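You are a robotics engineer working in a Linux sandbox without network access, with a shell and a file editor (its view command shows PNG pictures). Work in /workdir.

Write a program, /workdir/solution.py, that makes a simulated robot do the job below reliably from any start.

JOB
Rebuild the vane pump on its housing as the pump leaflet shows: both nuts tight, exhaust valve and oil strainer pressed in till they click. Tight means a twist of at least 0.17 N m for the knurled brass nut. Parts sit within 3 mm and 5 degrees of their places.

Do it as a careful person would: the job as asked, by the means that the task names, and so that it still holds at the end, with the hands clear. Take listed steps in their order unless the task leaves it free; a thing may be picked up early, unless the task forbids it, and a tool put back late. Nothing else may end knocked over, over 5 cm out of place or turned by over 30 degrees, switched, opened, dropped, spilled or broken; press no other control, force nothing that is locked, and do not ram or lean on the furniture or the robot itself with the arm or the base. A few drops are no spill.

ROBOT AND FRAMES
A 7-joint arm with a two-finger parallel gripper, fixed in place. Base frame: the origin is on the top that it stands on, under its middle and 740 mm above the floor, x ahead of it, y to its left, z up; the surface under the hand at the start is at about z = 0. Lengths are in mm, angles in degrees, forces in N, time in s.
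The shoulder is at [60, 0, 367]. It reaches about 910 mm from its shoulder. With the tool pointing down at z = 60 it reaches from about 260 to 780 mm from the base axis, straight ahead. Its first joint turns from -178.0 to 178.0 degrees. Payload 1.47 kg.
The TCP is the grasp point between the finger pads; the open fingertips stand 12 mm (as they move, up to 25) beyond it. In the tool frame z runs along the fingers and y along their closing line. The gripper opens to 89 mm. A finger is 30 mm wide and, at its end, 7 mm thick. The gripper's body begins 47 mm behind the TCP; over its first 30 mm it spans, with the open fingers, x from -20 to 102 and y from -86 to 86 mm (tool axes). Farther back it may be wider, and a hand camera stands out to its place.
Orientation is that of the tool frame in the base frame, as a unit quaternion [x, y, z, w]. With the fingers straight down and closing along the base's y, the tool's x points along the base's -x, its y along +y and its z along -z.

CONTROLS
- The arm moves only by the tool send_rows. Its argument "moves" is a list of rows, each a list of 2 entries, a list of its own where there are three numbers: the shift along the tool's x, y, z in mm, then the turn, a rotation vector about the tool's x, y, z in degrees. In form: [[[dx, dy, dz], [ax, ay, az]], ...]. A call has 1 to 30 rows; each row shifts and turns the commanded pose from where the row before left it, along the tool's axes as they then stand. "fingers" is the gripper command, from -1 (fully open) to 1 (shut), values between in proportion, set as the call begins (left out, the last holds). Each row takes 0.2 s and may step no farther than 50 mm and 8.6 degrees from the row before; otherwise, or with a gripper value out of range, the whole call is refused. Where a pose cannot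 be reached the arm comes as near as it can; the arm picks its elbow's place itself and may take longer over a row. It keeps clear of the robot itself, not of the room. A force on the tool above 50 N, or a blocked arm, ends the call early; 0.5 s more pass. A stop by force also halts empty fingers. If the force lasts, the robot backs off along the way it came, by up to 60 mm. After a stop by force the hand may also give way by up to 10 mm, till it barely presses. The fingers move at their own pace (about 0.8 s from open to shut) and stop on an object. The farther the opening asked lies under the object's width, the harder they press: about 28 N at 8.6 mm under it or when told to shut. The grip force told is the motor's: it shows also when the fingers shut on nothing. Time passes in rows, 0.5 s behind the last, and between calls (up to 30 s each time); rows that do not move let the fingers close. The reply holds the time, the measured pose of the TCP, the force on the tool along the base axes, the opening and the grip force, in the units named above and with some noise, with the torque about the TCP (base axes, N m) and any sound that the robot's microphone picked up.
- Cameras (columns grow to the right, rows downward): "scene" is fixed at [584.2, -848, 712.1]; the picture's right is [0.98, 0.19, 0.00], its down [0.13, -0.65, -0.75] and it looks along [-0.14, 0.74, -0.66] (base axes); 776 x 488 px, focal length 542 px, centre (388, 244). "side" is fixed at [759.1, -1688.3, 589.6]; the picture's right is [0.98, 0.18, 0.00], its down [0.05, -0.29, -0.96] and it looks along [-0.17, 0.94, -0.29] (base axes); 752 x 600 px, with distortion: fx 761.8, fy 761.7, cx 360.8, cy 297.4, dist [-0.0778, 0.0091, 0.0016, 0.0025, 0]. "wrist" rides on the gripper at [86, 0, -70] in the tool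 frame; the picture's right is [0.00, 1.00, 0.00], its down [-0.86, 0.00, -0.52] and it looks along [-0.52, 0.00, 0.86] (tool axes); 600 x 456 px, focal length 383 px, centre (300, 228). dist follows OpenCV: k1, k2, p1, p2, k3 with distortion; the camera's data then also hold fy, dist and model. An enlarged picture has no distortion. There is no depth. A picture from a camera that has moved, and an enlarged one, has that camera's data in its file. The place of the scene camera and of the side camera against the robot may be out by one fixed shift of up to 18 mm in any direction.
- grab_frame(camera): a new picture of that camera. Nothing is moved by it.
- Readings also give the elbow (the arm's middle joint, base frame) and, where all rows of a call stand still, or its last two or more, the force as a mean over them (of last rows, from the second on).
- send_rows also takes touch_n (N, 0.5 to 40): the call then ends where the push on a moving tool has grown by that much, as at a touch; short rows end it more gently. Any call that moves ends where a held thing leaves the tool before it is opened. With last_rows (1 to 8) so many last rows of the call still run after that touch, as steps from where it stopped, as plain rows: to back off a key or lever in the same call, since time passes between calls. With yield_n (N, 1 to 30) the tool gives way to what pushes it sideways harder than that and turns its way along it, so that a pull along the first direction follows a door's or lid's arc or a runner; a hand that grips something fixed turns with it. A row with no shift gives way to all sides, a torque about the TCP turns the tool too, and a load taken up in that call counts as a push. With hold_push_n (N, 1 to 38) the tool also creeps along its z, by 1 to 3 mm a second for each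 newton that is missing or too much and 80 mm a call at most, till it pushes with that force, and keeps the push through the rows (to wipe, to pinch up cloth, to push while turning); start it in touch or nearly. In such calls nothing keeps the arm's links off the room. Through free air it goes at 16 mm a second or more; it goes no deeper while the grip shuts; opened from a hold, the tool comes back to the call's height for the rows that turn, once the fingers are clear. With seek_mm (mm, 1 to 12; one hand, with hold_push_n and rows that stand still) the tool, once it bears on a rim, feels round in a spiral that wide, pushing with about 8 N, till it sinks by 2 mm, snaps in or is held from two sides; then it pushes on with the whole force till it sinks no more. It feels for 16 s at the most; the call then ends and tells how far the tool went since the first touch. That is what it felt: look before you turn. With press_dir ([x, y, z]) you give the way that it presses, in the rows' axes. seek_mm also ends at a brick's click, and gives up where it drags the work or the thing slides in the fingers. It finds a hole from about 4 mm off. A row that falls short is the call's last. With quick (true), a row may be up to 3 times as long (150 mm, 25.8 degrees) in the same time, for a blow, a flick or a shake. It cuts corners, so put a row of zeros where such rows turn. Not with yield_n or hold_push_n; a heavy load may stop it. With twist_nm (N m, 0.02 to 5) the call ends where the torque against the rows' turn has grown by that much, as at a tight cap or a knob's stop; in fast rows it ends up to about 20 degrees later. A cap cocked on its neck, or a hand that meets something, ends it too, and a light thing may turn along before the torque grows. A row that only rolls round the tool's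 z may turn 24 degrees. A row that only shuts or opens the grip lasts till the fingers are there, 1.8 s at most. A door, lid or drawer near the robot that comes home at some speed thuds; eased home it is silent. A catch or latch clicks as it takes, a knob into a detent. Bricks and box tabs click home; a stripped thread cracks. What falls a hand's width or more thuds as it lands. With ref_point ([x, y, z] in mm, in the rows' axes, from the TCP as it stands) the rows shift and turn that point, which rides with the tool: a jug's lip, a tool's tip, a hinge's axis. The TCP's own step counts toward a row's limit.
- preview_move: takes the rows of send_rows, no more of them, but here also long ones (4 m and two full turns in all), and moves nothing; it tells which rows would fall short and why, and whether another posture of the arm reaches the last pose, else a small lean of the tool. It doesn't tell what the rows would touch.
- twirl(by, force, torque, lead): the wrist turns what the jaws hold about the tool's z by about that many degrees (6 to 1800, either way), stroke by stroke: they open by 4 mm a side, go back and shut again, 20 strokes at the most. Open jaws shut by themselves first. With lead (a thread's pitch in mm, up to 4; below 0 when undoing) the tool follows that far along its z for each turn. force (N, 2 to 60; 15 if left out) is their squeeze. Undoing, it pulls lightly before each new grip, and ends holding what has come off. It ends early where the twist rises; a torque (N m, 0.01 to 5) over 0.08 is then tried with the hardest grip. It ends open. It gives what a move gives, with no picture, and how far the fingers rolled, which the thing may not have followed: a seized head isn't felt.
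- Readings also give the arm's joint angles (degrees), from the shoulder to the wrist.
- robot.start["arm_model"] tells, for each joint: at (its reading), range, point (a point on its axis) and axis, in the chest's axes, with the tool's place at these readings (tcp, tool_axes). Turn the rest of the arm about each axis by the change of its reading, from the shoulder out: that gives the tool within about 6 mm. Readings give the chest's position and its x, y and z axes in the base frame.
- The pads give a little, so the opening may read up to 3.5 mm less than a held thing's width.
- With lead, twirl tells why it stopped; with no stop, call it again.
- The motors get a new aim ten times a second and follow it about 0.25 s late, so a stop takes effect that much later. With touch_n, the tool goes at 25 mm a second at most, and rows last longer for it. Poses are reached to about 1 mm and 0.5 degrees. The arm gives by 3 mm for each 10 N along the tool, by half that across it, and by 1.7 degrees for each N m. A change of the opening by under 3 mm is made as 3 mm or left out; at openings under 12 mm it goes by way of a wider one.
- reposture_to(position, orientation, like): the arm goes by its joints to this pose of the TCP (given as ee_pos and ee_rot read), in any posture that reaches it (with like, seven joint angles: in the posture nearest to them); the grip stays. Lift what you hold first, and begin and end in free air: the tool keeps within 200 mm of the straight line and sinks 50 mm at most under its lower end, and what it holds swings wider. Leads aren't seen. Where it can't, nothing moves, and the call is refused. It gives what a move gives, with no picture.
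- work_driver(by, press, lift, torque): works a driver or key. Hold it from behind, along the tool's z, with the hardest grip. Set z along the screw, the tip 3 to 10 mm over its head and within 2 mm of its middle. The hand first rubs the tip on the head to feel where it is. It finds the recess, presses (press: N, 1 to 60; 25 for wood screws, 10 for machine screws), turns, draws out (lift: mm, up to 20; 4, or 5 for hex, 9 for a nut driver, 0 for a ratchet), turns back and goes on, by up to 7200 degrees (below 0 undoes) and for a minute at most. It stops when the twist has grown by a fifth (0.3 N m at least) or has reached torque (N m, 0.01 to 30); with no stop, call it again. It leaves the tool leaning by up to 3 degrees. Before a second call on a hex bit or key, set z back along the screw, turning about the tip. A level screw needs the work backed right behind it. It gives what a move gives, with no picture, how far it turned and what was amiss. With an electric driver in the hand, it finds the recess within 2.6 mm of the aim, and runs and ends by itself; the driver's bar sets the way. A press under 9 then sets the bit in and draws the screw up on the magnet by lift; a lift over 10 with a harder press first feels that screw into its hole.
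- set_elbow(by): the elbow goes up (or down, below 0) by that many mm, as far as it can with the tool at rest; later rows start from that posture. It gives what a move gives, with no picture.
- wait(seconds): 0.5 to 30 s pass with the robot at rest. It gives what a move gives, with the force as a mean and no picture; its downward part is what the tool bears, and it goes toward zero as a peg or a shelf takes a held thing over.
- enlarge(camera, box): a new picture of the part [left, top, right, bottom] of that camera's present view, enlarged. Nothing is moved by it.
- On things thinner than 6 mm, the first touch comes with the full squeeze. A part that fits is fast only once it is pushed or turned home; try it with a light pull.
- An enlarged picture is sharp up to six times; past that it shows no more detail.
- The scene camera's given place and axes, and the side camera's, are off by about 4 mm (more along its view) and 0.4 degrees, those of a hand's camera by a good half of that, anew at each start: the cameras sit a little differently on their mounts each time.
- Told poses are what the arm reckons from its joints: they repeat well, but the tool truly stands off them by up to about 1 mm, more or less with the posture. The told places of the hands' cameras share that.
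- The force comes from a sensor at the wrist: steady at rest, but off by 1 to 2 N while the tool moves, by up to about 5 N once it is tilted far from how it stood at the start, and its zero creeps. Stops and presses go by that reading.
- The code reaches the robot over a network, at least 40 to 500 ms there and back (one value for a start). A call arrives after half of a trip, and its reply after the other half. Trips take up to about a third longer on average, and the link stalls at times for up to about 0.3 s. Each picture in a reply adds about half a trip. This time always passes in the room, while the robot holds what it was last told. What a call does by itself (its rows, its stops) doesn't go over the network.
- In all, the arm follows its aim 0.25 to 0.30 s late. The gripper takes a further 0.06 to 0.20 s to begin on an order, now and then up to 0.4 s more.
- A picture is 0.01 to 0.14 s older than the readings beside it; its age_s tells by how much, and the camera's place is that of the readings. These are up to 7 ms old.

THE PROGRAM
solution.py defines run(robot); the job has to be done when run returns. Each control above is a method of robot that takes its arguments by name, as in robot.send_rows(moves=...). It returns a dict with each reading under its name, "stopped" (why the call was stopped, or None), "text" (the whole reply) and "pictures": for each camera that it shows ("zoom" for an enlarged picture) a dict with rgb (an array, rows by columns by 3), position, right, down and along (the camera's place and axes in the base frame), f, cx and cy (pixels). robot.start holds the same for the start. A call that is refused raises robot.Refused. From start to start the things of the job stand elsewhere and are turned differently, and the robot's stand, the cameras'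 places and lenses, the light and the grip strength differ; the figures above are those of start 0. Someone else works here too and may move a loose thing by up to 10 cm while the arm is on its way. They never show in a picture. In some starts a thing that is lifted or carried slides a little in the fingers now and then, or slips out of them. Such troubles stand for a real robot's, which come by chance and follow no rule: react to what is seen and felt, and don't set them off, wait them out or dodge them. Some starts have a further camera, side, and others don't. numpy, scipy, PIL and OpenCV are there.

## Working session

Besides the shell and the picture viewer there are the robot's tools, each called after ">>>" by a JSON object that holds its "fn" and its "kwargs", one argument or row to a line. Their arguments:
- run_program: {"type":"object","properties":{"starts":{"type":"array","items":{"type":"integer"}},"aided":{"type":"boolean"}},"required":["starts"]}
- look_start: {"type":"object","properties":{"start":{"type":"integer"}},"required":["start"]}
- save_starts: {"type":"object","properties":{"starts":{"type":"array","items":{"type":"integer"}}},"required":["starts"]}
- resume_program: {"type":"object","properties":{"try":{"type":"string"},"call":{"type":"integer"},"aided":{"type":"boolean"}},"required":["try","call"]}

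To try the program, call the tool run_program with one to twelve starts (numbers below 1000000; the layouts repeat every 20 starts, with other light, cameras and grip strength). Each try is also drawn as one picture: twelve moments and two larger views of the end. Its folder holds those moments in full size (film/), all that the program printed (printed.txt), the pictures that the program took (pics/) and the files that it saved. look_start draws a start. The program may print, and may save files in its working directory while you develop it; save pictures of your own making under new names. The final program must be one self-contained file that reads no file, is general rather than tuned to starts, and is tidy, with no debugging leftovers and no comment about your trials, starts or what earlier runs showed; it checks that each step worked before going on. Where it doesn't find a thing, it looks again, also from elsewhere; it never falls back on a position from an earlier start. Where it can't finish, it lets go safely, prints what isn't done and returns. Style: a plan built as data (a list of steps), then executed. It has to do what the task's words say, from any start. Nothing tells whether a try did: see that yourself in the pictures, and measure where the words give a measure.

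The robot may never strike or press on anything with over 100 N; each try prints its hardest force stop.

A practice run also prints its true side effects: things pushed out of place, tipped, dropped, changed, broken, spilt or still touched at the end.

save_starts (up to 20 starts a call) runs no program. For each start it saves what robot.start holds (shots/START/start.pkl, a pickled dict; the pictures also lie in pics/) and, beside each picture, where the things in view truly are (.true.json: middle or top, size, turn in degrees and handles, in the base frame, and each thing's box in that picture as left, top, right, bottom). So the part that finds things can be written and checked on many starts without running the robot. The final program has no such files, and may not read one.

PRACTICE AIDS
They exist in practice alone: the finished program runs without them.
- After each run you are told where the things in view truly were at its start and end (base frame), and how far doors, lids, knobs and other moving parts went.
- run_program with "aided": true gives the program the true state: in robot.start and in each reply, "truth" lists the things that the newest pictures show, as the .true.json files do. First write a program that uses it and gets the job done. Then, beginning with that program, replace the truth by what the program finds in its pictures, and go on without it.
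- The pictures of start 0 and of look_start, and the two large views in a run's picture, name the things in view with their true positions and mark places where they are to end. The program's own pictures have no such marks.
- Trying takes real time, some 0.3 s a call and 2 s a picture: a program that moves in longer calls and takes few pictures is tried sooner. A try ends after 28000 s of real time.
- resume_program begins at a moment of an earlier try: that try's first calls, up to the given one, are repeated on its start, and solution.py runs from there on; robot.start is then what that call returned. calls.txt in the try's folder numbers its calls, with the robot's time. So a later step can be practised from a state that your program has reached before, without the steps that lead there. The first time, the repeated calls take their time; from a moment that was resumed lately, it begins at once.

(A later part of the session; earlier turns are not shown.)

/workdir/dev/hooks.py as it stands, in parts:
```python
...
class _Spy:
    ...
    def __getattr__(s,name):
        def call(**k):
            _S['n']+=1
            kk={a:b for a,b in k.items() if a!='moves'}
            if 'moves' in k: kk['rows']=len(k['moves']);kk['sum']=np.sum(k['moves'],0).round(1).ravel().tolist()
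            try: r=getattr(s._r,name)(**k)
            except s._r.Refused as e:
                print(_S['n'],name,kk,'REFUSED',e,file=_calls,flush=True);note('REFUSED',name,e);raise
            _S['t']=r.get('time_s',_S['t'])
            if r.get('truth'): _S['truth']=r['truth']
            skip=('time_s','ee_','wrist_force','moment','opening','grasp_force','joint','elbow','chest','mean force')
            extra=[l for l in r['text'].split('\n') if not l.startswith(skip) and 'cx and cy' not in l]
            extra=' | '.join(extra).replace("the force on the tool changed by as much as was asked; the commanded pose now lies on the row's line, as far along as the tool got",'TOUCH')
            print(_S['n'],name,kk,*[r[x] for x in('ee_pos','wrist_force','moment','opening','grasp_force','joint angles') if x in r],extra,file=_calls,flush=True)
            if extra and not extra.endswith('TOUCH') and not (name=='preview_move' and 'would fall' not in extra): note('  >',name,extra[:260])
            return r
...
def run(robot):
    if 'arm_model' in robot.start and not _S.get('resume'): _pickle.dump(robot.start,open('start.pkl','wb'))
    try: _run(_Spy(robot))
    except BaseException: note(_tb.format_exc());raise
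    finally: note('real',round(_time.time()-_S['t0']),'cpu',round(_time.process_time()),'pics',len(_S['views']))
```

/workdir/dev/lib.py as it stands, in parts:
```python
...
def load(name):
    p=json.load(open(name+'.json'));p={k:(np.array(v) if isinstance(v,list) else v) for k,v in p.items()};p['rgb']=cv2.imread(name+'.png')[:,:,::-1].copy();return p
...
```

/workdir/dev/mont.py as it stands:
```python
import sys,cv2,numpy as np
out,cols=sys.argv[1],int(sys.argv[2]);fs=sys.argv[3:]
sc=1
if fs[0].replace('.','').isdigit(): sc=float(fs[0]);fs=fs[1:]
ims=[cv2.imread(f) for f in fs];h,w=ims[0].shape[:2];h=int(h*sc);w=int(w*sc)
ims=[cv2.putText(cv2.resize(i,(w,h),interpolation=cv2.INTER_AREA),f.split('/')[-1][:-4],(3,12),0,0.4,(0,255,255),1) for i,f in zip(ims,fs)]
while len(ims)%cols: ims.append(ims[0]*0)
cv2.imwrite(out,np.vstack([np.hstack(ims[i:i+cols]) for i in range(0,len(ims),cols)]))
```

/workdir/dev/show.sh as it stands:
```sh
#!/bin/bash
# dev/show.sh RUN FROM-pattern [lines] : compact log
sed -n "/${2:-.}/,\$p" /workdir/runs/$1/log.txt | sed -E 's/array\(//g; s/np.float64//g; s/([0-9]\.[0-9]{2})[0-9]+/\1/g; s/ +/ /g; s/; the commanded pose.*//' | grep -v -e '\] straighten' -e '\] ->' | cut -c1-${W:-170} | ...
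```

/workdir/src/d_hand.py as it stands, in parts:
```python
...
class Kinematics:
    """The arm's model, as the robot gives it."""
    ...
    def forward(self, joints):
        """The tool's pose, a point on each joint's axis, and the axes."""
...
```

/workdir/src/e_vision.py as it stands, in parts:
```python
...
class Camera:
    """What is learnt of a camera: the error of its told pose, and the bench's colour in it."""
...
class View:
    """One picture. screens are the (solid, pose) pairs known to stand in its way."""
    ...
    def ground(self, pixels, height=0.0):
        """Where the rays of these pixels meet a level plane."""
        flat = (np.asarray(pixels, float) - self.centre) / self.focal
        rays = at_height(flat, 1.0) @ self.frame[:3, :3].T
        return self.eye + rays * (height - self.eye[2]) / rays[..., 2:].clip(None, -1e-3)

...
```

>>> {"fn": "run_program", "kwargs": {
  "starts": [21,22,23,25,32,37],
  "aided": true
}}

```text
start 21: the program crashed; ended at 376 s after 170 calls; force stops 1, the hardest at 50 N; side effects: none; picture: runs/012_start21/film.png
truly, at the start (base frame, mm): orange shaft seal middle [496.0, -218.0, 23.0], turned -49.0 degrees; tall slotted rotor middle [219.0, 7.0, 13.0], turned -55.0 degrees; tall stator ring middle [259.0, -169.0, 13.0], turned -60.0 degrees; tall brown vane middle [531.0, -168.0, 25.0], turned 41.0 degrees; tall brown vane middle [557.0, -199.0, 25.0], turned 41.0 degrees; short slotted rotor middle [156.0, 216.0, 8.0], turned 20.0 degrees; short stator ring middle [365.0, 153.0, 8.0], turned -69.0 degrees; short green vane middle [414.0, -135.0, 16.0], turned -130.0 degrees; short green vane middle [487.0, -322.0, 8.0], turned -111.0 degrees; flat middle plate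 middle [727.0, -216.0, 15.0], turned -62.0 degrees; black end cover middle [628.0, -90.0, 11.0], turned -48.0 degrees; small steel washer middle [542.0, -271.0, 21.0], turned -49.0 degrees; small steel washer middle [581.0, -316.0, 21.0], turned -49.0 degrees; knurled brass nut middle [508.0, -23.0, 8.0], turned 0.0 degrees; knurled brass nut middle [484.0, 88.0, 8.0], turned -176.0 degrees; red exhaust valve middle [444.0, -434.0, 9.0], turned -152.0 degrees
truly, at the end (base frame, mm): orange shaft seal middle [432.0, -78.0, 31.0], turned -33.0 degrees; tall slotted rotor middle [219.0, 7.0, 13.0], turned -55.0 degrees; tall stator ring middle [259.0, -169.0, 13.0], turned -60.0 degrees; tall brown vane middle [531.0, -168.0, 25.0], turned 41.0 degrees; tall brown vane middle [557.0, -199.0, 25.0], turned 41.0 degrees; short slotted rotor middle [156.0, 216.0, 8.0], turned 20.0 degrees; short stator ring middle [365.0, 153.0, 8.0], turned -69.0 degrees; short green vane middle [414.0, -135.0, 16.0], turned -130.0 degrees; short green vane middle [487.0, -322.0, 8.0], turned -111.0 degrees; flat middle plate middle [727.0, -216.0, 15.0], turned -62.0 degrees; black end cover middle [628.0, -90.0, 11.0], turned -48.0 degrees; small steel washer middle [542.0, -271.0, 21.0], turned -49.0 degrees; small steel washer middle [581.0, -316.0, 21.0], turned -49.0 degrees; knurled brass nut middle [508.0, -23.0, 8.0], turned 0.0 degrees; knurled brass nut middle [484.0, 88.0, 8.0], turned -176.0 degrees; red exhaust valve middle [444.0, -434.0, 9.0], turned -152.0 degrees
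Traceback (most recent call last):
  File "solution.py", line 1802, in fetch
    return self.hand.pick(part, grasps)
           ~~~~~~~~~~~~~~^^^^^^^^^^^^^^
  File "solution.py", line 1604, in pick
    grasp = self.approach(part, grasps)
  File "solution.py", line 1579, in approach
    raise NoWay(f"the hand cannot get at the {part.kind.name}")
<run_path>.NoWay: the hand cannot get at the shaft seal

During handling of the above exception, another exception occurred:

Traceback (most recent call last):
  File "solution.py", line 1997, in run
    try: _run(_Spy(robot))
         ~~~~^^^^^^^^^^^^^
  File "solution.py", line 1956, in run
    execute(fitter, plan)
    ~~~~~~~^^^^^^^^^^^^^^
  File "solution.py", line 1948, in execute
    fitter.carry_out(step)
    ~~~~~~~~~~~~~~~~^^^^^^
  File "solution.py", line 1908, in carry_out
    self.fetch(step)
    ~~~~~~~~~~^^^^^^
  File "solution.py", line 1804, in fetch
    self.hand.restage(part)
    ~~~~~~~~~~~~~~~~~^^^^^^
  File "solution.py", line 1700, in restage
    self.pick(part, grasps)
    ~~~~~~~~~^^^^^^^^^^^^^^
  File "solution.py", line 1604, in pick
    grasp = self.approach(part, grasps)
  File "solution.py", line 1579, in approach
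    raise NoWay(f"the hand cannot get at the {part.kind.name}")
<run_path>.NoWay: the hand cannot get at the shaft seal

start 22: the program crashed; ended at 769 s after 268 calls; force stops 0; side effects: vp tall vane0 is still touched; picture: runs/012_start22/film.png
truly, at the start (base frame, mm): orange shaft seal middle [570.0, 192.0, 23.0], turned -3.0 degrees; tall slotted rotor middle [323.0, 130.0, 13.0], turned 101.0 degrees; tall stator ring middle [258.0, 229.0, 13.0], turned -12.0 degrees; tall brown vane middle [558.0, 251.0, 25.0], turned 87.0 degrees; tall brown vane middle [598.0, 249.0, 25.0], turned 87.0 degrees; short slotted rotor middle [63.0, 382.0, 8.0], turned -87.0 degrees; short stator ring middle [235.0, 346.0, 8.0], turned 10.0 degrees; short green vane middle [837.0, 198.0, 8.0], turned 145.0 degrees; short green vane middle [480.0, 146.0, 8.0], turned -135.0 degrees; flat middle plate middle [720.0, 406.0, 15.0], turned -5.0 degrees; black end cover middle [572.0, 368.0, 11.0], turned 12.0 degrees; small steel washer middle [640.0, 189.0, 21.0], turned -3.0 degrees; small steel washer middle [700.0, 186.0, 21.0], turned -3.0 degrees; knurled brass nut middle [132.0, 245.0, 8.0], turned 172.0 degrees; knurled brass nut middle [123.0, 383.0, 8.0], turned 96.0 degrees; red exhaust valve middle [438.0, 71.0, 8.0], turned -98.0 degrees
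truly, at the end (base frame, mm): orange shaft seal middle [411.0, 250.0, 31.0], turned 12.0 degrees; tall slotted rotor middle [410.0, 250.0, 47.0], turned 179.0 degrees; tall stator ring middle [409.0, 254.0, 47.0], turned 0.0 degrees; tall brown vane middle [388.0, 251.0, 71.0], turned -2.0 degrees; tall brown vane middle [391.0, 250.0, 46.0], turned -1.0 degrees; short slotted rotor middle [63.0, 382.0, 8.0], turned -87.0 degrees; short stator ring middle [235.0, 346.0, 8.0], turned 10.0 degrees; short green vane middle [837.0, 198.0, 8.0], turned 145.0 degrees; short green vane middle [480.0, 146.0, 8.0], turned -135.0 degrees; flat middle plate middle [720.0, 406.0, 15.0], turned -5.0 degrees; black end cover middle [572.0, 368.0, 11.0], turned 12.0 degrees; small steel washer middle [640.0, 189.0, 21.0], turned -3.0 degrees; small steel washer middle [700.0, 186.0, 21.0], turned -3.0 degrees; knurled brass nut middle [132.0, 245.0, 8.0], turned 172.0 degrees; knurled brass nut middle [123.0, 383.0, 8.0], turned 96.0 degrees; red exhaust valve middle [438.0, 71.0, 8.0], turned -98.0 degrees
Traceback (most recent call last):
  File "solution.py", line 1997, in run
    try: _run(_Spy(robot))
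         ~~~~^^^^^^^^^^^^^
  File "solution.py", line 1956, in run
    execute(fitter, plan)
    ~~~~~~~^^^^^^^^^^^^^^
  File "solution.py", line 1948, in execute
    fitter.carry_out(step)
    ~~~~~~~~~~~~~~~~^^^^^^
  File "solution.py", line 1910, in carry_out
    self.insert(step)
    ~~~~~~~~~~~^^^^^^
  File "solution.py", line 1827, in insert
    raise Trouble(f"the {step.kind.name} does not go in")
<run_path>.Trouble: the brown vane does not go in

start 23: the program crashed; ended at 334 s after 146 calls; force stops 1, the hardest at 50 N; side effects: none; picture: runs/012_start23/film.png
truly, at the start (base frame, mm): orange shaft seal middle [489.0, -235.0, 23.0], turned -61.0 degrees; tall slotted rotor middle [181.0, 72.0, 13.0], turned 110.0 degrees; tall stator ring middle [267.0, -111.0, 13.0], turned -160.0 degrees; tall brown vane middle [532.0, -193.0, 25.0], turned 29.0 degrees; tall brown vane middle [552.0, -228.0, 25.0], turned 29.0 degrees; short slotted rotor middle [328.0, 274.0, 8.0], turned -40.0 degrees; short stator ring middle [390.0, 142.0, 8.0], turned -58.0 degrees; short green vane middle [360.0, -193.0, 8.0], turned -22.0 degrees; short green vane middle [530.0, 31.0, 8.0], turned -6.0 degrees; flat middle plate middle [731.0, -202.0, 15.0], turned -33.0 degrees; black end cover middle [627.0, -92.0, 11.0], turned -34.0 degrees; small steel washer middle [523.0, -296.0, 21.0], turned -61.0 degrees; small steel washer middle [553.0, -348.0, 21.0], turned -61.0 degrees; knurled brass nut middle [376.0, 24.0, 8.0], turned -48.0 degrees; knurled brass nut middle [475.0, 73.0, 8.0], turned -31.0 degrees; red exhaust valve middle [341.0, -3.0, 9.0], turned 103.0 degrees
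truly, at the end (base frame, mm): orange shaft seal middle [432.0, -78.0, 31.0], turned -46.0 degrees; tall slotted rotor middle [432.0, -78.0, 47.0], turned 135.0 degrees; tall stator ring middle [435.0, -75.0, 47.0], turned -45.0 degrees; tall brown vane middle [532.0, -193.0, 25.0], turned 29.0 degrees; tall brown vane middle [418.0, -64.0, 47.0], turned -45.0 degrees; short slotted rotor middle [328.0, 274.0, 8.0], turned -40.0 degrees; short stator ring middle [390.0, 142.0, 8.0], turned -58.0 degrees; short green vane middle [360.0, -193.0, 8.0], turned -22.0 degrees; short green vane middle [530.0, 31.0, 8.0], turned -6.0 degrees; flat middle plate middle [731.0, -202.0, 15.0], turned -33.0 degrees; black end cover middle [627.0, -92.0, 11.0], turned -34.0 degrees; small steel washer middle [523.0, -296.0, 21.0], turned -61.0 degrees; small steel washer middle [553.0, -348.0, 21.0], turned -61.0 degrees; knurled brass nut middle [376.0, 24.0, 8.0], turned -48.0 degrees; knurled brass nut middle [475.0, 73.0, 8.0], turned -31.0 degrees; red exhaust valve middle [341.0, -3.0, 9.0], turned 103.0 degrees
Traceback (most recent call last):
  File "solution.py", line 1802, in fetch
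    return self.hand.pick(part, grasps)
           ~~~~~~~~~~~~~~^^^^^^^^^^^^^^
  File "solution.py", line 1604, in pick
    grasp = self.approach(part, grasps)
  File "solution.py", line 1579, in approach
    raise NoWay(f"the hand cannot get at the {part.kind.name}")
<run_path>.NoWay: the hand cannot get at the brown vane

During handling of the above exception, another exception occurred:

Traceback (most recent call last):
  File "solution.py", line 1997, in run
    try: _run(_Spy(robot))
         ~~~~^^^^^^^^^^^^^
  File "solution.py", line 1956, in run
    execute(fitter, plan)
    ~~~~~~~^^^^^^^^^^^^^^
  File "solution.py", line 1948, in execute
    fitter.carry_out(step)
    ~~~~~~~~~~~~~~~~^^^^^^
  File "solution.py", line 1908, in carry_out
    self.fetch(step)
    ~~~~~~~~~~^^^^^^
  File "solution.py", line 1804, in fetch
    self.hand.restage(part)
    ~~~~~~~~~~~~~~~~~^^^^^^
  File "solution.py", line 1700, in restage
    self.pick(part, grasps)
    ~~~~~~~~~^^^^^^^^^^^^^^
  File "solution.py", line 1604, in pick
    grasp = self.approach(part, grasps)
  File "solution.py", line 1579, in approach
    raise NoWay(f"the hand cannot get at the {part.kind.name}")
<run_path>.NoWay: the hand cannot get at the brown vane

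start 25: the program crashed; ended at 451 s after 213 calls; force stops 0; side effects: none; picture: runs/012_start25/film.png
truly, at the start (base frame, mm): orange shaft seal middle [489.0, -218.0, 23.0], turned -48.0 degrees; tall slotted rotor middle [223.0, 220.0, 13.0], turned -134.0 degrees; tall stator ring middle [223.0, -2.0, 13.0], turned -157.0 degrees; tall brown vane middle [522.0, -168.0, 25.0], turned 42.0 degrees; tall brown vane middle [549.0, -198.0, 25.0], turned 42.0 degrees; short slotted rotor middle [299.0, -144.0, 8.0], turned -116.0 degrees; short stator ring middle [385.0, 70.0, 8.0], turned 38.0 degrees; short green vane middle [509.0, 25.0, 8.0], turned -69.0 degrees; short green vane middle [414.0, -9.0, 16.0], turned 114.0 degrees; flat middle plate middle [735.0, -220.0, 15.0], turned -45.0 degrees; black end cover middle [627.0, -127.0, 11.0], turned -49.0 degrees; small steel washer middle [537.0, -270.0, 21.0], turned -48.0 degrees; small steel washer middle [577.0, -314.0, 21.0], turned -48.0 degrees; knurled brass nut middle [440.0, -296.0, 8.0], turned -53.0 degrees; knurled brass nut middle [521.0, -33.0, 8.0], turned -62.0 degrees; red exhaust valve middle [845.0, -71.0, 8.0], turned -179.0 degrees
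truly, at the end (base frame, mm): orange shaft seal middle [432.0, -78.0, 31.0], turned -33.0 degrees; tall slotted rotor middle [223.0, 220.0, 13.0], turned -134.0 degrees; tall stator ring middle [223.0, -2.0, 13.0], turned -157.0 degrees; tall brown vane middle [522.0, -168.0, 25.0], turned 42.0 degrees; tall brown vane middle [549.0, -198.0, 25.0], turned 42.0 degrees; short slotted rotor middle [299.0, -144.0, 8.0], turned -116.0 degrees; short stator ring middle [385.0, 70.0, 8.0], turned 38.0 degrees; short green vane middle [509.0, 25.0, 8.0], turned -69.0 degrees; short green vane middle [414.0, -9.0, 16.0], turned 114.0 degrees; flat middle plate middle [735.0, -220.0, 15.0], turned -45.0 degrees; black end cover middle [627.0, -127.0, 11.0], turned -49.0 degrees; small steel washer middle [537.0, -270.0, 21.0], turned -48.0 degrees; small steel washer middle [577.0, -314.0, 21.0], turned -48.0 degrees; knurled brass nut middle [440.0, -296.0, 8.0], turned -53.0 degrees; knurled brass nut middle [521.0, -33.0, 8.0], turned -62.0 degrees; red exhaust valve middle [845.0, -71.0, 8.0], turned -179.0 degrees
Traceback (most recent call last):
  File "solution.py", line 1997, in run
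    try: _run(_Spy(robot))
         ~~~~^^^^^^^^^^^^^
  File "solution.py", line 1956, in run
    execute(fitter, plan)
    ~~~~~~~^^^^^^^^^^^^^^
  File "solution.py", line 1948, in execute
    fitter.carry_out(step)
    ~~~~~~~~~~~~~~~~^^^^^^
  File "solution.py", line 1908, in carry_out
    self.fetch(step)
    ~~~~~~~~~~^^^^^^
  File "solution.py", line 1799, in fetch
    part = self.finder.find(step.kind, self.hand.spot)
  File "solution.py", line 1419, in find
    raise Missing(f"no {kind.name} is to be seen")
<run_path>.Missing: no shaft seal is to be seen

start 32: the program crashed; ended at 326 s after 163 calls; force stops 0; side effects: none; picture: runs/012_start32/film.png
truly, at the start (base frame, mm): orange shaft seal middle [596.0, 16.0, 23.0], turned -14.0 degrees; tall slotted rotor middle [167.0, 124.0, 13.0], turned -7.0 degrees; tall stator ring middle [276.0, -48.0, 13.0], turned 37.0 degrees; tall brown vane middle [596.0, 76.0, 25.0], turned 76.0 degrees; tall brown vane middle [634.0, 66.0, 25.0], turned 76.0 degrees; short slotted rotor middle [165.0, 210.0, 8.0], turned 19.0 degrees; short stator ring middle [57.0, 280.0, 8.0], turned -101.0 degrees; short green vane middle [375.0, -28.0, 8.0], turned 92.0 degrees; short green vane middle [398.0, 2.0, 8.0], turned -160.0 degrees; flat middle plate middle [724.0, 196.0, 15.0], turned -8.0 degrees; black end cover middle [556.0, 228.0, 11.0], turned 2.0 degrees; small steel washer middle [664.0, -1.0, 21.0], turned -14.0 degrees; small steel washer middle [723.0, -15.0, 21.0], turned -14.0 degrees; knurled brass nut middle [234.0, 181.0, 8.0], turned 171.0 degrees; knurled brass nut middle [302.0, 173.0, 8.0], turned -46.0 degrees; red exhaust valve middle [516.0, 50.0, 9.0], turned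 140.0 degrees
truly, at the end (base frame, mm): orange shaft seal middle [411.0, 100.0, 31.0], turned 0.0 degrees; tall slotted rotor middle [410.0, 100.0, 47.0], turned 0.0 degrees; tall stator ring middle [409.0, 104.0, 47.0], turned 0.0 degrees; tall brown vane middle [596.0, 76.0, 25.0], turned 76.0 degrees; tall brown vane middle [634.0, 66.0, 25.0], turned 76.0 degrees; short slotted rotor middle [165.0, 210.0, 8.0], turned 19.0 degrees; short stator ring middle [57.0, 280.0, 8.0], turned -101.0 degrees; short green vane middle [375.0, -28.0, 8.0], turned 92.0 degrees; short green vane middle [398.0, 2.0, 8.0], turned -160.0 degrees; flat middle plate middle [724.0, 196.0, 15.0], turned -8.0 degrees; black end cover middle [556.0, 228.0, 11.0], turned 2.0 degrees; small steel washer middle [664.0, -1.0, 21.0], turned -14.0 degrees; small steel washer middle [723.0, -15.0, 21.0], turned -14.0 degrees; knurled brass nut middle [234.0, 181.0, 8.0], turned 171.0 degrees; knurled brass nut middle [302.0, 173.0, 8.0], turned -46.0 degrees; red exhaust valve middle [516.0, 50.0, 9.0], turned 140.0 degrees
Traceback (most recent call last):
  File "solution.py", line 1802, in fetch
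    return self.hand.pick(part, grasps)
           ~~~~~~~~~~~~~~^^^^^^^^^^^^^^
  File "solution.py", line 1604, in pick
    grasp = self.approach(part, grasps)
  File "solution.py", line 1579, in approach
    raise NoWay(f"the hand cannot get at the {part.kind.name}")
<run_path>.NoWay: the hand cannot get at the brown vane

During handling of the above exception, another exception occurred:

Traceback (most recent call last):
  File "solution.py", line 1997, in run
    try: _run(_Spy(robot))
         ~~~~^^^^^^^^^^^^^
  File "solution.py", line 1956, in run
    execute(fitter, plan)
    ~~~~~~~^^^^^^^^^^^^^^
  File "solution.py", line 1948, in execute
    fitter.carry_out(step)
    ~~~~~~~~~~~~~~~~^^^^^^
  File "solution.py", line 1908, in carry_out
    self.fetch(step)
    ~~~~~~~~~~^^^^^^
  File "solution.py", line 1804, in fetch
    self.hand.restage(part)
    ~~~~~~~~~~~~~~~~~^^^^^^
  File "solution.py", line 1700, in restage
    self.pick(part, grasps)
    ~~~~~~~~~^^^^^^^^^^^^^^
  File "solution.py", line 1604, in pick
    grasp = self.approach(part, grasps)
  File "solution.py", line 1579, in approach
    raise NoWay(f"the hand cannot get at the {part.kind.name}")
<run_path>.NoWay: the hand cannot get at the brown vane

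start 37: the program crashed; ended at 88 s after 36 calls; force stops 0; side effects: none; picture: runs/012_start37/film.png
truly, at the start (base frame, mm): orange shaft seal middle [188.0, -555.0, 23.0], turned -90.0 degrees; tall slotted rotor middle [115.0, -402.0, 13.0], turned 39.0 degrees; tall stator ring middle [243.0, -266.0, 13.0], turned 4.0 degrees; tall brown vane middle [246.0, -540.0, 25.0], turned 0.0 degrees; tall brown vane middle [246.0, -580.0, 25.0], turned 0.0 degrees; short slotted rotor middle [375.0, -210.0, 8.0], turned 14.0 degrees; short stator ring middle [270.0, -134.0, 8.0], turned -107.0 degrees; short green vane middle [284.0, -453.0, 16.0], turned 60.0 degrees; short green vane middle [237.0, -498.0, 3.0], turned 10.0 degrees; flat middle plate middle [373.0, -723.0, 15.0], turned -85.0 degrees; black end cover middle [348.0, -581.0, 11.0], turned -89.0 degrees; small steel washer middle [188.0, -625.0, 21.0], turned -90.0 degrees; small steel washer middle [187.0, -685.0, 21.0], turned -90.0 degrees; knurled brass nut middle [112.0, -504.0, 8.0], turned -101.0 degrees; knurled brass nut middle [400.0, -375.0, 8.0], turned -115.0 degrees; red exhaust valve middle [392.0, -472.0, 9.0], turned -103.0 degrees
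truly, at the end (base frame, mm): orange shaft seal middle [188.0, -555.0, 23.0], turned -90.0 degrees; tall slotted rotor middle [115.0, -402.0, 13.0], turned 39.0 degrees; tall stator ring middle [243.0, -266.0, 13.0], turned 4.0 degrees; tall brown vane middle [246.0, -540.0, 25.0], turned 0.0 degrees; tall brown vane middle [246.0, -580.0, 25.0], turned 0.0 degrees; short slotted rotor middle [375.0, -210.0, 8.0], turned 14.0 degrees; short stator ring middle [270.0, -134.0, 8.0], turned -107.0 degrees; short green vane middle [284.0, -453.0, 16.0], turned 60.0 degrees; short green vane middle [237.0, -498.0, 3.0], turned 10.0 degrees; flat middle plate middle [373.0, -723.0, 15.0], turned -85.0 degrees; black end cover middle [348.0, -581.0, 11.0], turned -89.0 degrees; small steel washer middle [188.0, -625.0, 21.0], turned -90.0 degrees; small steel washer middle [187.0, -685.0, 21.0], turned -90.0 degrees; knurled brass nut middle [112.0, -504.0, 8.0], turned -101.0 degrees; knurled brass nut middle [400.0, -375.0, 8.0], turned -115.0 degrees; red exhaust valve middle [392.0, -472.0, 9.0], turned -103.0 degrees
Traceback (most recent call last):
  File "solution.py", line 1997, in run
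    try: _run(_Spy(robot))
         ~~~~^^^^^^^^^^^^^
  File "solution.py", line 1955, in run
    fitter.finder.survey()
    ~~~~~~~~~~~~~~~~~~~~^^
  File "solution.py", line 1397, in survey
    for view in islice(self.sweep(self.bench.pump[:3, 3]), 16):
                ~~~~~~^^^^^^^^^^^^^^^^^^^^^^^^^^^^^^^^^^^^^^^^
  File "solution.py", line 1388, in sweep
    view = self.eyes.look(point, 0.38 * distance, distance, slant=slant)
  File "solution.py", line 1314, in look
    self.arm.travel(frame, obstacles)
    ~~~~~~~~~~~~~~~^^^^^^^^^^^^^^^^^^
  File "solution.py", line 1086, in travel
    self.glide(frames)
    ~~~~~~~~~~^^^^^^^^
  File "solution.py", line 976, in glide
    raise Trouble(f"the arm stopped short ({self.reading['stopped'] or 'out of reach'})")
<run_path>.Trouble: the arm stopped short (stopped in row 18: the arm was blocked (upper arm on something outside); the commanded pose is now the measured one)
```

```bash
cd /workdir; sed -i 's/except BaseException: note(_tb.format_exc());raise/except BaseException as e: note(_tb.format_exc());print("CRASH",repr(e)[:150])/' dev/hooks.py; for r in 21 25; do echo "#### $r"; grep -m1 housing runs/012_start$r/log.txt; dev/show.sh 012_start$r '=====' 26 | grep -v saw; done
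```

```text
#### 21
[16 22s] housing [ 1.1  -2.11  2.57 -0.    0.17  0.21] [431.46 -77.37  -0.23] [  0.     0.   -45.11] [0.86 0.92 0.91 0.86 0.96]
[71 153s] ===== shaft seal
[71 153s] grasps 60 30 [20, 21, 21, 21, 21, 21]
[75 166s] grasp shaft seal 24.9 [ 0. 0. 22.29] pick 0.0 -30.0 place 0.0 -15.11
[76 166s] hover [ 496.15 -217.12 22.85] 1.0
[79 172s] gripped 24.0 23.0 [ 0.27 0.27 -0.24] err [-0.72 -0.36 -0.27]
[83 177s] held [-0.72 -0.02 -0.32] [-0. -0.01 -0. ] 0.8
[83 177s] slid? [-0.7 0.01 -0.45] [-0. -0.91 -0.01] 0.86
[83 177s] pump [-0.02 0.04 -0.16] -0.01 0.9
[85 182s] lower [ 0.47 0.26 50.81] [0.4 0.1 0.5] True
[86 191s] > send_rows the tool went since the first touch: [-2.2, 0.6, -50.2] | stopped in row 3: it sank and bears again, or is held from two sides
[86 191s] sought 5.61 [0.08 0.99 2.89]
[91 199s] press 15 36.81 [-3.93 0.91 13.74]
[92 202s] press 37 34.91 [-11.94 2.97 35.01]
[92 202s] TROUBLE the seal does not go flush
[93 203s] > send_rows stops so far: 1, the hardest at 50 N | stopped in row 2: the force on the tool passed its limit at 50 N (the readings are from after the stop)
[93 203s] TROUBLE the arm stopped short (stopped in row 2: the force on the tool passed its limit at 50 N (the readings are from after the stop)
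[94 207s] > send_rows stops so far: 1, the hardest at 50 N
[96 210s] > send_rows stops so far: 1, the hardest at 50 N
[99 214s] > send_rows stops so far: 1, the hardest at 50 N
[102 220s] > send_rows stops so far: 1, the hardest at 50 N
#### 25
[17 28s] housing [ 0.49 -1.04 -4.4   0.03  0.06  0.26] [432.02 -77.35  -0.52] [  0.     0.   -44.98] [0.97 0.94 0.85 0.92 0.97]
[36 78s] ===== shaft seal
[36 78s] grasps 60 31 [20, 21, 21, 21, 21, 21]
[39 89s] grasp shaft seal 24.9 [ 0. 0. 22.29] pick 0.0 -30.0 place 0.0 -14.98
[40 89s] hover [ 490.26 -217.85 22.84] 0.99
[43 96s] gripped 24.1 23.8 [-0.1 0.18 -0.03] err [-0.49 0.31 -0.52]
[47 101s] held [-0.13 0.11 0.1 ] [ 0. 0.01 -0. ] 0.88
[47 101s] pump [ 0.32 0.04 -0.24] -0.01 0.89
[49 111s] lower [0.27 0.33 0.74] [-0.2 0.1 0.3] True
[54 120s] press 15 35.31 [-5.03 -0.21 12.64]
[55 123s] press 37 35.21 [-13.73 2.55 35.86]
[55 123s] TROUBLE the seal does not go flush
```

```bash
cd /workdir && for r in 22 23 32; do echo "#### $r"; grep -m1 housing runs/012_start$r/log.txt; dev/show.sh 012_start$r '=====' 75 | grep -v -e saw -e grasps -e gripped -e hover | head -42; done; tail -3 runs/012_start37/rcalls.txt | cut -c1-400
```

```text
#### 22
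[18 29s] housing [-0.78  2.37 -2.51  0.21 -0.01 -0.2 ] [410.41 251.08   0.19] [0.   0.   0.23] [0.9  0.87 0.91 0.95 0.94]
[31 62s] ===== shaft seal
[35 76s] grasp shaft seal 24.9 [ 0. 0. 22.29] pick 0.0 15.0 place 0.0 30.23
[43 88s] held [-0.3 0.03 -0.08] [-0. 0. -0.] 0.94
[43 88s] pump [-0.33 -0.09 -0.01] -0.08 0.89
[45 93s] lower [-0.01 0.6 51.19] [0. 0. 0.3] True
[46 103s] > send_rows the tool went since the first touch: [-0.8, -1.0, -51.1] | stopped in row 3: it sank and bears again, or is held from two sides
[46 103s] sought 5.2 [-0.41 0.06 3.09]
[51 112s] press 15 35.45 [-4.6 -2.88 13.41]
[52 115s] press 37 34.45 [-12.8 -8.51 35.48]
[55 118s] pump [-0.28 0.14 0.37] -0.07 0.81
[55 118s] inspect [0.13 0.02 0.02 0. 0. 0. ] 0.91 1.0
[55 118s] ===== tall rotor
[60 130s] grasp tall rotor 54 [ 0. 0. 13.97] pick 0.0 -48.67 place 0.0 30.23
[68 143s] held [-0.1 0.02 -0.16] [ 0. -0. -0.17] 0.89
[68 143s] pump [ 0.01 0.1 -0.2 ] -0.14 0.8
[70 148s] lower [-0.17 0.04 50.66] [-0.5 0.2 -2.9] True
[71 155s] > send_rows the tool went since the first touch: [-0.7, -0.5, -50.3] | stopped in row 3: it sank and bears again, or is held from two sides
[71 155s] sought 0.46 [-0.76 0.11 -1.48]
[74 159s] pump [-0.34 0.11 0.15] -0.04 0.77
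[74 159s] inspect [ 0.03 -0.02 0.07 0. 0. -0.22] 0.8 0.96
[74 159s] ===== tall ring
[78 167s] grasp tall ring 81.6 [0. 0. 5.87] pick 0.0 -21.19 place 0.0 -9.77
[86 180s] held [ 0.03 0.01 -0.83] [-0. -0.05 0.13] 0.78
[86 180s] slid? [ 0.12 0.01 -0.96] [-0. -0.02 0.12] 0.78
[86 180s] pump [-0.29 0.38 0.08] 0.0 0.53
[89 190s] lower [-0.55 0.22 0.73] [-0.2 -0.1 -5.1] True
[93 195s] pump [-0.6 0.3 0.14] -0.02 0.81
[93 195s] inspect [0.4 0.35 0.19 0. 0. 0.34] 0.91 1.0
[93 195s] ===== brown vane
[97 207s] grasp brown vane 5 [ 8. 0. 22.13] pick 8.0 86.93 place 8.0 0.0
[105 222s] held [-0.36 0.03 -0.11] [-0.01 -0. 0.15] 0.92
[105 222s] pump [-0.19 0.39 0.09] -0.11 0.87
[107 228s] lower [-0.32 0.05 -0.59] [-0.5 -0.3 0.5] True
[110 233s] pump [-0.04 0.18 0.34] -0.1 0.86
[110 233s] inspect [ 0. 0. 0. 0. 0. -0.] 0.0 0.0
[110 233s] TROUBLE the brown vane is not seen at its seat
[112 235s] > grab_frame taken
[112 235s] restage (1, 5.49e-11) [(0, 1.71e-18)]
[116 246s] grasp brown vane 20 [11. 0. 22.94] pick 24.0 177.29 place 66.0 70.0
[117 246s] TROUBLE the brown vane is not where it was seen
[120 256s] grasp brown vane 5 [ 8. 0. 22.13] pick 8.0 84.23 place 8.0 0.0
[128 270s] held [-0.27 -0.03 -0.08] [-0. -0. -0.02] 0.94
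#### 23
[17 26s] housing [ 3.32 -1.41 -5.72 -0.09  0.38 -0.06] [431.94 -77.62   0.72] [  0.   0. -45.] [0.98 0.87 0.84 0.91 0.93]
[30 60s] ===== shaft seal
[34 73s] grasp shaft seal 24.9 [ 0. 0. 22.29] pick 0.0 -30.0 place 0.0 -15.0
[42 85s] held [-0.16 0.06 -0.18] [ 0. -0.01 0. ] 0.92
[42 85s] pump [-0.29 -0.28 0.08] -0.02 0.93
[44 91s] lower [ 0.69 0.04 50.17] [ 0.2 -0.2 0.4] True
[45 101s] > send_rows the tool went since the first touch: [-2.2, -0.1, -51.7] | stops so far: 1, the hardest at 50 N | stopped in row 3: the force on the tool passed its
[45 101s] sought 3.67 [-0.66 -0.54 3.23]
[46 102s] > send_rows stops so far: 1, the hardest at 50 N
[47 104s] > send_rows stops so far: 1, the hardest at 50 N
[48 106s] > send_rows stops so far: 1, the hardest at 50 N
[50 110s] > send_rows stops so far: 1, the hardest at 50 N
[50 110s] press 15 33.26 [-4.51 2.23 13.07]
[51 112s] > send_rows stops so far: 1, the hardest at 50 N
[52 114s] > send_rows stops so far: 1, the hardest at 50 N
[53 114s] pump [-0.05 -0.09 0.38] -0.07 0.86
[53 114s] inspect [ 0.09 -0.1 0.02 0. 0. -0. ] 0.84 1.0
[53 114s] ===== tall rotor
[54 117s] > send_rows stops so far: 1, the hardest at 50 N
[55 120s] > send_rows stops so far: 1, the hardest at 50 N
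[57 125s] > send_rows stops so far: 1, the hardest at 50 N
[57 125s] grasp tall rotor 54 [ 0. 0. 13.97] pick 24.0 20.13 place 24.0 45.0
[59 127s] > send_rows stops so far: 1, the hardest at 50 N
[60 130s] > send_rows stops so far: 1, the hardest at 50 N
[61 132s] > send_rows stops so far: 1, the hardest at 50 N
[62 134s] > send_rows stops so far: 1, the hardest at 50 N
[64 139s] > send_rows stops so far: 1, the hardest at 50 N
[65 139s] held [-0.53 0.11 -0.49] [-0. -0.03 0.19] 0.75
[65 139s] slid? [ 0.68 0.12 -1.66] [-0. -0.01 0.3 ] 0.88
[65 139s] pump [-0.06 -0.09 -0.07] -0.05 0.82
[66 142s] > send_rows stops so far: 1, the hardest at 50 N
[67 144s] lower [ 0.31 -0.49 56.4 ] [ 0.7 -0.2 -1.3] True
[68 152s] > send_rows the tool went since the first touch: [-2.6, -1.7, -50.1] | stops so far: 1, the hardest at 50 N | stopped in row 3: it sank and bears again, or is h
[68 152s] sought 6.06 [ 0.11 -0.07 0.45]
[69 169s] > send_rows the tool went since the first touch: [-0.3, -0.7, -0.7] | stops so far: 1, the hardest at 50 N
[69 169s] sought 5.29 [ 1.54 -0.9 3.51]
[70 186s] > send_rows the tool went since the first touch: [-0.6, 0.6, -0.9] | stops so far: 1, the hardest at 50 N
[70 186s] sought 4.19 [0.36 0.23 3.68]
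[70 186s] TROUBLE the tall rotor does not go in
[71 191s] > send_rows stops so far: 1, the hardest at 50 N
[72 191s] > grab_frame taken
[74 195s] > send_rows stops so far: 1, the hardest at 50 N
[75 195s] held [-0.07 0.02 -0.04] [ 0. 0. -0.04] 0.13
#### 32
[16 22s] housing [-1.11  0.39 -2.05  0.07  0.02 -0.16] [410.84 100.96   0.09] [0. 0. 0.] [0.97 0.9  0.91 0.97 0.93]
[62 134s] ===== shaft seal
[65 146s] grasp shaft seal 24.9 [ 0. 0. 22.29] pick 0.0 -0.0 place 0.0 15.0
[73 157s] held [-0.36 0.1 -0.19] [-0. -0.01 0. ] 0.88
[73 157s] pump [ 0.15 -0.05 -0.09] -0.04 0.93
[75 162s] lower [ 0.03 0.33 50.86] [0.1 0.1 0.3] True
[76 175s] > send_rows the tool went since the first touch: [-1.7, -0.5, -51.1] | stopped in row 3: it sank and bears again, or is held from two sides
[76 175s] sought 5.06 [-0.3 -0.41 3.99]
[82 184s] press 15 36.44 [-3.73 -1.07 13.71]
[83 187s] press 37 34.64 [-10.45 -3.02 35.09]
[86 190s] pump [0.15 0.04 0.27] 0.0 0.79
[86 190s] inspect [ 0.17 0.07 0.02 0. 0. -0. ] 0.82 1.0
[86 190s] ===== tall rotor
[88 193s] > grab_frame taken
[88 193s] restage (0, 0.0) [(0, 0.0)]
[91 202s] grasp tall rotor 54 [ 0. 0. 13.97] pick 24.0 2.92 place 24.0 -17.08
[99 217s] held [-0.15 0.16 -0.23] [-0. -0.04 -0.1 ] 1.0
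[101 222s] lower [-0.52 -0.18 1.23] [ 0.2 0.3 -2.1] True
[109 232s] grasp tall rotor 54 [ 0. 0. 13.97] pick 0.0 -16.85 place 0.0 10.0
[117 243s] held [-0.14 0.19 -0.33] [ 0. -0.02 -0.15] 0.97
[117 243s] pump [-0. -0.15 -0.04] -0.09 0.84
[119 248s] lower [-0.13 0.38 50.88] [-0.2 -0.2 -2.6] True
[120 255s] > send_rows the tool went since the first touch: [-0.2, -0.4, -50.3] | stopped in row 3: it sank and bears again, or is held from two sides
[120 255s] sought 0.38 [ 0.03 -0.38 -1.71]
[123 258s] pump [ 0.03 -0.23 0.15] -0.02 0.8
[123 258s] inspect [-0.01 0.17 0.1 0. 0. -0.12] 0.87 0.94
[123 258s] ===== tall ring
[127 267s] grasp tall ring 81.6 [0. 0. 5.87] pick 8.0 36.55 place 8.0 0.0
[135 278s] held [ 0.06 0.19 -0.83] [-0.01 -0.04 0.12] 0.83
[135 278s] slid? [ 0.35 0.1 -1.19] [-0. 0.15 0.07] 0.85
[135 278s] pump [ 0.1 -0.26 0.04] -0.13 0.64
[138 289s] lower [-0.89 -0.03 0.7 ] [ 1.3 -0.1 -5.2] True
[142 293s] pump [ 0.17 -0.3 0.28] -0.01 0.84
[142 293s] inspect [-0.81 -0.06 0.13 0. 0. -0.06] 0.91 1.0
[142 293s] ===== brown vane
[144 296s] > grab_frame taken
[144 296s] restage (2, 5.49e-11) [(0, 0.0)]
[148 307s] grasp brown vane 5 [11. 0. 21.11] pick 64.0 -108.12 place 26.0 -0.0
[151 315s] TROUBLE the fingers met something beside the brown vane
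[153 318s] > grab_frame taken
[153 318s] restage (2, 5.49e-11) [(0, 0.0)]
[155 320s] grasp brown vane 5 [11. 0. 21.11] pick 64.0 -107.47 place 26.0 -20.0
[156 320s] rival brown vane [689.88 154.72 12.65] (0, 0.0) 0.7
34 enlarge {'camera': 'wrist', 'box': [103, 0, 495, 298]} 
35 preview_move {'rows': 17, 'sum': [-110.8, 462.9, 17.0, -8.8, -0.1, -59.1]} every row is in reach
36 send_rows {'rows': 19, 'sum': [-110.8, 462.9, 17.0, -8.8, -0.1, -59.1]} [227.7, -198.4, 338.6] [-0.2, 0.3, -0.1] [-0.05, -0.04, -0.01] 88.7 0.1 [-82.9, -43.7, 20.4, 148.4, 21.8, 79.8, 48.9] the upper arm leant on something, up to 72 N | hardest press of base, trunk or arm so far: 70 N | stops so far: 1 | stopped in row 18: the arm was blocked (upper arm on something outside); the commanded pose
```

```bash
cd /workdir && cat > dev/rc.sh <<'E'
#!/bin/bash
# dev/rc.sh RUN from to : compact calls
sed -n "$2,$3p" /workdir/runs/$1/rcalls.txt | sed -E "s/'press_dir': \[[^]]*\],? ?//; s/send_rows //; s/'//g; s/([0-9]\.[0-9]{2})[0-9]+/\1/g; s/, /,/g; s/stops so far: [0-9]+,the hardest at [0-9]+ N//; s/-0\.0\b/0/g; s/\.0\b//g" | cut -c1-${W:-230}
E
chmod +x dev/rc.sh; sed -i "s/skip=('time_s',/skip=('stops so far','hardest press','taken','time_s',/" dev/hooks.py; sed -i "s/grep -v -e '\\\\] straighten'/grep -v -e 'hardest at 50 N\$' -e '\\\\] straighten'/" dev/show.sh; dev/rc.sh 012_start21 84 94; echo; dev/rc.sh 012_start23 43 51; echo;  dev/rc.sh 012_start32 74 76;dev/rc.sh 012_start32 118 120
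```

```text
84 {rows: 6,sum: [0.7,-0.1,40.3,-0.1,0,0]} [432.2,-78.5,118.2] [0.1,-0.1,-0.6] [0,0.01,0] 24 22.9 [-16.5,8.8,4.3,147.8,-2.3,23.2,5] 
85 {touch_n: 3.5,rows: 29,sum: [-0.2,-0.4,60.5,0,-0.1,0]} [432.5,-77.7,109.8] [0.4,0.1,0.5] [-0.03,0.02,0] 24 22.9 [-16.3,10.5,4.1,147.7,-2.7,21.6,5.5] stopped in row 12: TOUCH
86 {hold_push_n: 6,seek_mm: 2.5,rows: 3,sum: [0,0,0,0,0,0]} [430.5,-77.5,59.4] [0.1,-0.1,0.2] [-0.02,0.03,0] 24 22.7 [-14.8,20.4,2.3,147,-3.6,12.4,6] the tool went since the first touch: [-2.2,0.6,-50.2] | stopped in row 3: it san
87 {fingers: 0.21,rows: 3,sum: [0,0,0,0,0,0]} [430.5,-77.5,59.4] [0.2,0.1,-0.1] [-0.01,0.02,-0.01] 35.2 0.1 [-14.8,20.4,2.3,147,-3.6,12.4,6] 
88 {rows: 4,sum: [1.2,0,-8.1,0,-0.3,0]} [431.6,-77.2,67.3] [0.3,0.2,-0.4] [-0.04,0.04,-0.01] 35.2 0 [-14.6,18.9,2.3,146.7,-3.5,14.5,6.2] 
89 {fingers: 0.60,rows: 3,sum: [0,0,0,0,0,0]} [431.6,-77.2,67.2] [0.2,0.3,-0.4] [-0.05,0.03,-0.01] 17.2 0.1 [-14.6,18.9,2.3,146.8,-3.6,14.5,6.2] 
90 {touch_n: 3,rows: 7,sum: [0,0,10,0,0,0]} [431.8,-77.3,63.7] [0.4,0.2,0.1] [-0.02,0.04,0] 17.2 0 [-14.5,19.7,2.1,146.6,-3.7,13.9,6.3] stopped in row 5: TOUCH
91 {hold_push_n: 15,rows: 10,sum: [0,0,0,0,0,0]} [432.6,-77.4,61.3] [-4.2,1,14.5] [0,0.11,0] 17.6 0.6 [-14.4,20.3,2,146.4,-3.7,13.5,6.3] 
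92 {hold_push_n: 37,rows: 10,sum: [0,0,0,0,0,0]} [432.5,-77.5,59.4] [-12.5,3,36.5] [-0.03,0.22,-0.02] 18.4 2.6 [-14,20.7,1.7,146.3,-3.9,13,6.6] 
93 {rows: 19,sum: [0.2,0.6,-96.6,0,0,0]} [432.5,-77.5,59.5] [-0.2,0.3,1.2] [-0.01,0.04,0] 17.2 0.1 [-14.4,20.7,2.1,146.3,-3.6,13.3,6.2]  | stopped in row 2: the force on the tool passed its limit at 50 N (the readings are from aft
94 {rows: 19,sum: [-0.2,0.2,-96.4,0,0,0]} [433,-77.3,156.1] [0.2,0.3,-0.5] [-0.05,0.03,0] 17.2 0.1 [-15.2,2.2,3.5,147,-0.6,30.9,4] 

43 {rows: 6,sum: [0,0.2,40.2,0,0,0]} [429.7,-77.3,120.5] [0,0,0.1] [0,0.01,0.01] 24.8 23.9 [-18,8.1,5.9,148.2,-2,23.8,4.6] 
44 {touch_n: 3.5,rows: 29,sum: [0.7,0.3,61.1,0,0,0]} [431.2,-77.9,110.7] [0.2,-0.2,0.4] [0.02,0,0.01] 24.8 24 [-17.8,10.2,5.6,147.9,-2.5,22,5] stopped in row 12: TOUCH
45 {hold_push_n: 6,seek_mm: 2.5,rows: 3,sum: [0,0,0,0,0,0]} [429,-77.9,59] [0.5,-0.5,0.5] [0.09,0.03,0.01] 24.8 23.9 [-16.2,20.4,3.2,147.1,-5.3,12.6,7.2] the tool went since the first touch: [-2.2,-0.1,-51.7] |  | stopped in row 3
46 {fingers: 0.21,rows: 3,sum: [0,0,0,0,0,0]} [429,-77.9,59] [-0.1,-0.2,0.3] [0.02,0,0.01] 34.8 0.1 [-16.2,20.4,3.2,147.1,-5.3,12.6,7.2] 
47 {rows: 4,sum: [1.9,-0.3,-9.7,0,0,0]} [430.8,-77.8,69] [0.1,-0.1,0] [0.01,0.02,0] 34.8 0.1 [-16.5,18.6,3.7,147.1,-4.9,14.4,6.9] 
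48 {fingers: 0.60,rows: 3,sum: [0,0,0,0,0,0]} [430.8,-77.8,68.9] [0.1,0,-0.1] [0,0.02,0] 17.6 0.1 [-16.5,18.6,3.7,147.1,-4.9,14.4,6.9] 
49 {touch_n: 3,rows: 7,sum: [0,0,10,0,0,0]} [430.6,-77.7,63] [-0.1,0,0.7] [0.01,0.01,0.01] 17.6 0.1 [-16.2,19.7,3.4,146.9,-5.1,13.4,7.1]  | stopped in row 6: TOUCH
50 {hold_push_n: 15,rows: 10,sum: [0,0,0,0,0,0]} [431.4,-77.6,59] [-3.4,2.8,12.8] [0.12,0.16,-0.03] 17.9 0.7 [-16.3,20.7,3.5,146.6,-5.1,12.8,6.9] 
51 {rows: 3,sum: [-0.7,-0.2,-3.9,0,0,0]} [431.1,-77.6,59.1] [1.6,0.1,2.5] [0.03,0.04,0] 17.6 0.1 [-16,20.6,3.2,146.8,-5.2,12.6,7.2] 

74 {rows: 6,sum: [0.6,0.1,40.2,0,0,0]} [409.9,99.6,119] [0.2,-0.1,0.2] [0.02,0.04,0] 24 22.7 [30.1,6.5,-13.5,151.1,4.2,22.5,-2.2] 
75 {touch_n: 3.5,rows: 29,sum: [0.5,-0.4,60.7,0,0,0]} [410.5,100.6,110.4] [0.1,0.1,0.3] [-0.01,-0.01,0.01] 24 22.9 [29.8,8.4,-12.9,150.8,5.5,20.9,-3] stopped in row 12: TOUCH
76 {hold_push_n: 6,seek_mm: 2.5,rows: 3,sum: [0,0,0,0,0,0]} [408.9,100,59.4] [0,-0.5,0.6] [0.02,0.01,0] 24 22.5 [25.6,19.2,-7.2,149.7,11.6,11.5,-7.3] the tool went since the first touch: [-1.7,-0.5,-51.1] | stopped in row 3: it sa
118 {rows: 6,sum: [0.3,-0.1,40.5,0,0,0.2]} [410.3,100.3,128.6] [0.3,-0.1,-3.6] [0.01,0.05,0.01] 54 28 [4.9,4.7,10.7,150.9,-2.1,24.5,7.6] 
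119 {touch_n: 3.5,rows: 29,sum: [0.1,0,60.9,0,0,0]} [410.4,100.7,120.6] [-0.2,-0.2,-2.6] [0,0.02,-0.01] 54 27.8 [5,6.3,10.5,150.9,-2.9,23,8.3] stopped in row 11: TOUCH
120 {hold_push_n: 6,seek_mm: 2.5,rows: 3,sum: [0,0,0,0,0,0]} [410.5,100.3,70.1] [0.5,-0.2,-2.6] [0.04,0.07,0] 54 28.1 [7.5,16.8,6.7,150.1,-9.2,13.1,13] the tool went since the first touch: [-0.2,-0.4,-50.3] | stopped in row 3: it 
```

```bash
cd /workdir && ls runs/012_start37/film runs/012_start37/pics | head -40; python3 dev/mont.py v/m.png 2 $(ls runs/012_start37/film/* | tail -2)
```

```text
runs/012_start37/film:
00_0s.png
01_0s.png
02_8s.png
03_23s.png
04_30s.png
05_40s.png
06_49s.png
07_55s.png
08_65s.png
09_76s.png
10_87s.png
11_88s.png

runs/012_start37/pics:
000_scene.json
000_scene.png
000_side.json
000_side.png
000_wrist.json
000_wrist.png
001_scene.json
001_scene.png
005_zoom.json
005_zoom.png
008_zoom.json
008_zoom.png
012_zoom.json
012_zoom.png
017_zoom.json
017_zoom.png
021_zoom.json
021_zoom.png
024_zoom.json
024_zoom.png
028_zoom.json
028_zoom.png
033_zoom.json
033_zoom.png
038_zoom.json
```

View /workdir/v/m.png

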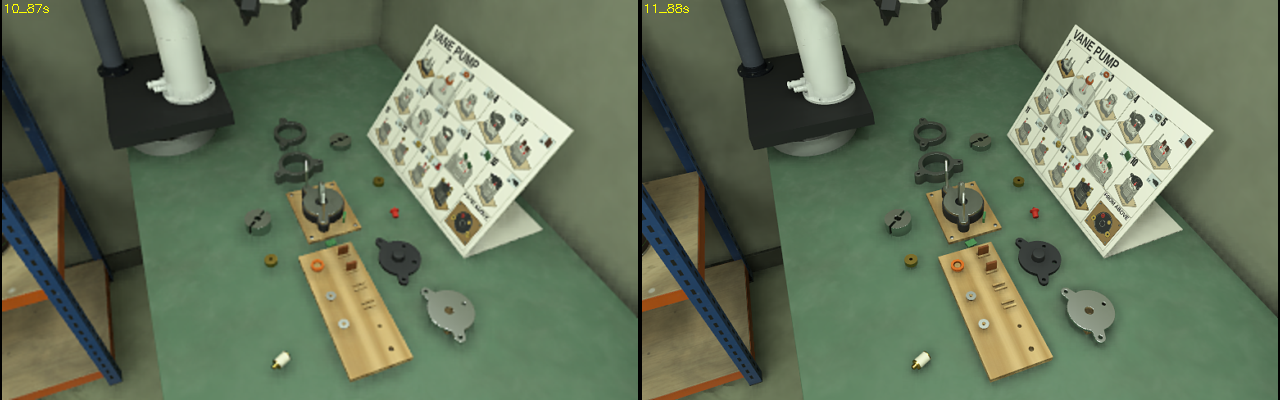

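```bash
cd /workdir
cat > /tmp/d.py <<'E'
exec(open('/workdir/dev/lib.py').read())
p=load('/workdir/shots/7/pics/000_scene');v=View(p,Camera(p))
print(v.ground(np.array([[155,131],[140,131],[170,131]]),105))
s=pickle.load(open('/workdir/shots/7/start.pkl','rb'));k=Kinematics(s);print(k.limits.T)
print(k.forward(np.array([-82.9, -43.7, 20.4, 148.4, 21.8, 79.8, 48.9]))[1])
E
python3 /tmp/d.py; python3 dev/mont.py v/m.png 2 runs/012_start37/pics/000_side.png start0/pics/000_side.png
```

```text
[[ -95.36  158.93  105.  ]
 [-126.71  172.22  105.  ]
 [ -64.01  145.64  105.  ]]
[[-175. -116. -175.   -3. -175.  -95. -175.]
 [ 175.  118.  175.  181.  175.  178.  175.]]
[[  60.      0.02  367.2 ]
 [  60.      0.02  367.2 ]
 [  34.91  200.96  579.03]
 [  57.45  167.89  613.04]
 [ 184.44 -158.69  590.49]
 [ 184.44 -158.69  590.49]
 [ 214.8  -218.09  486.86]]
```

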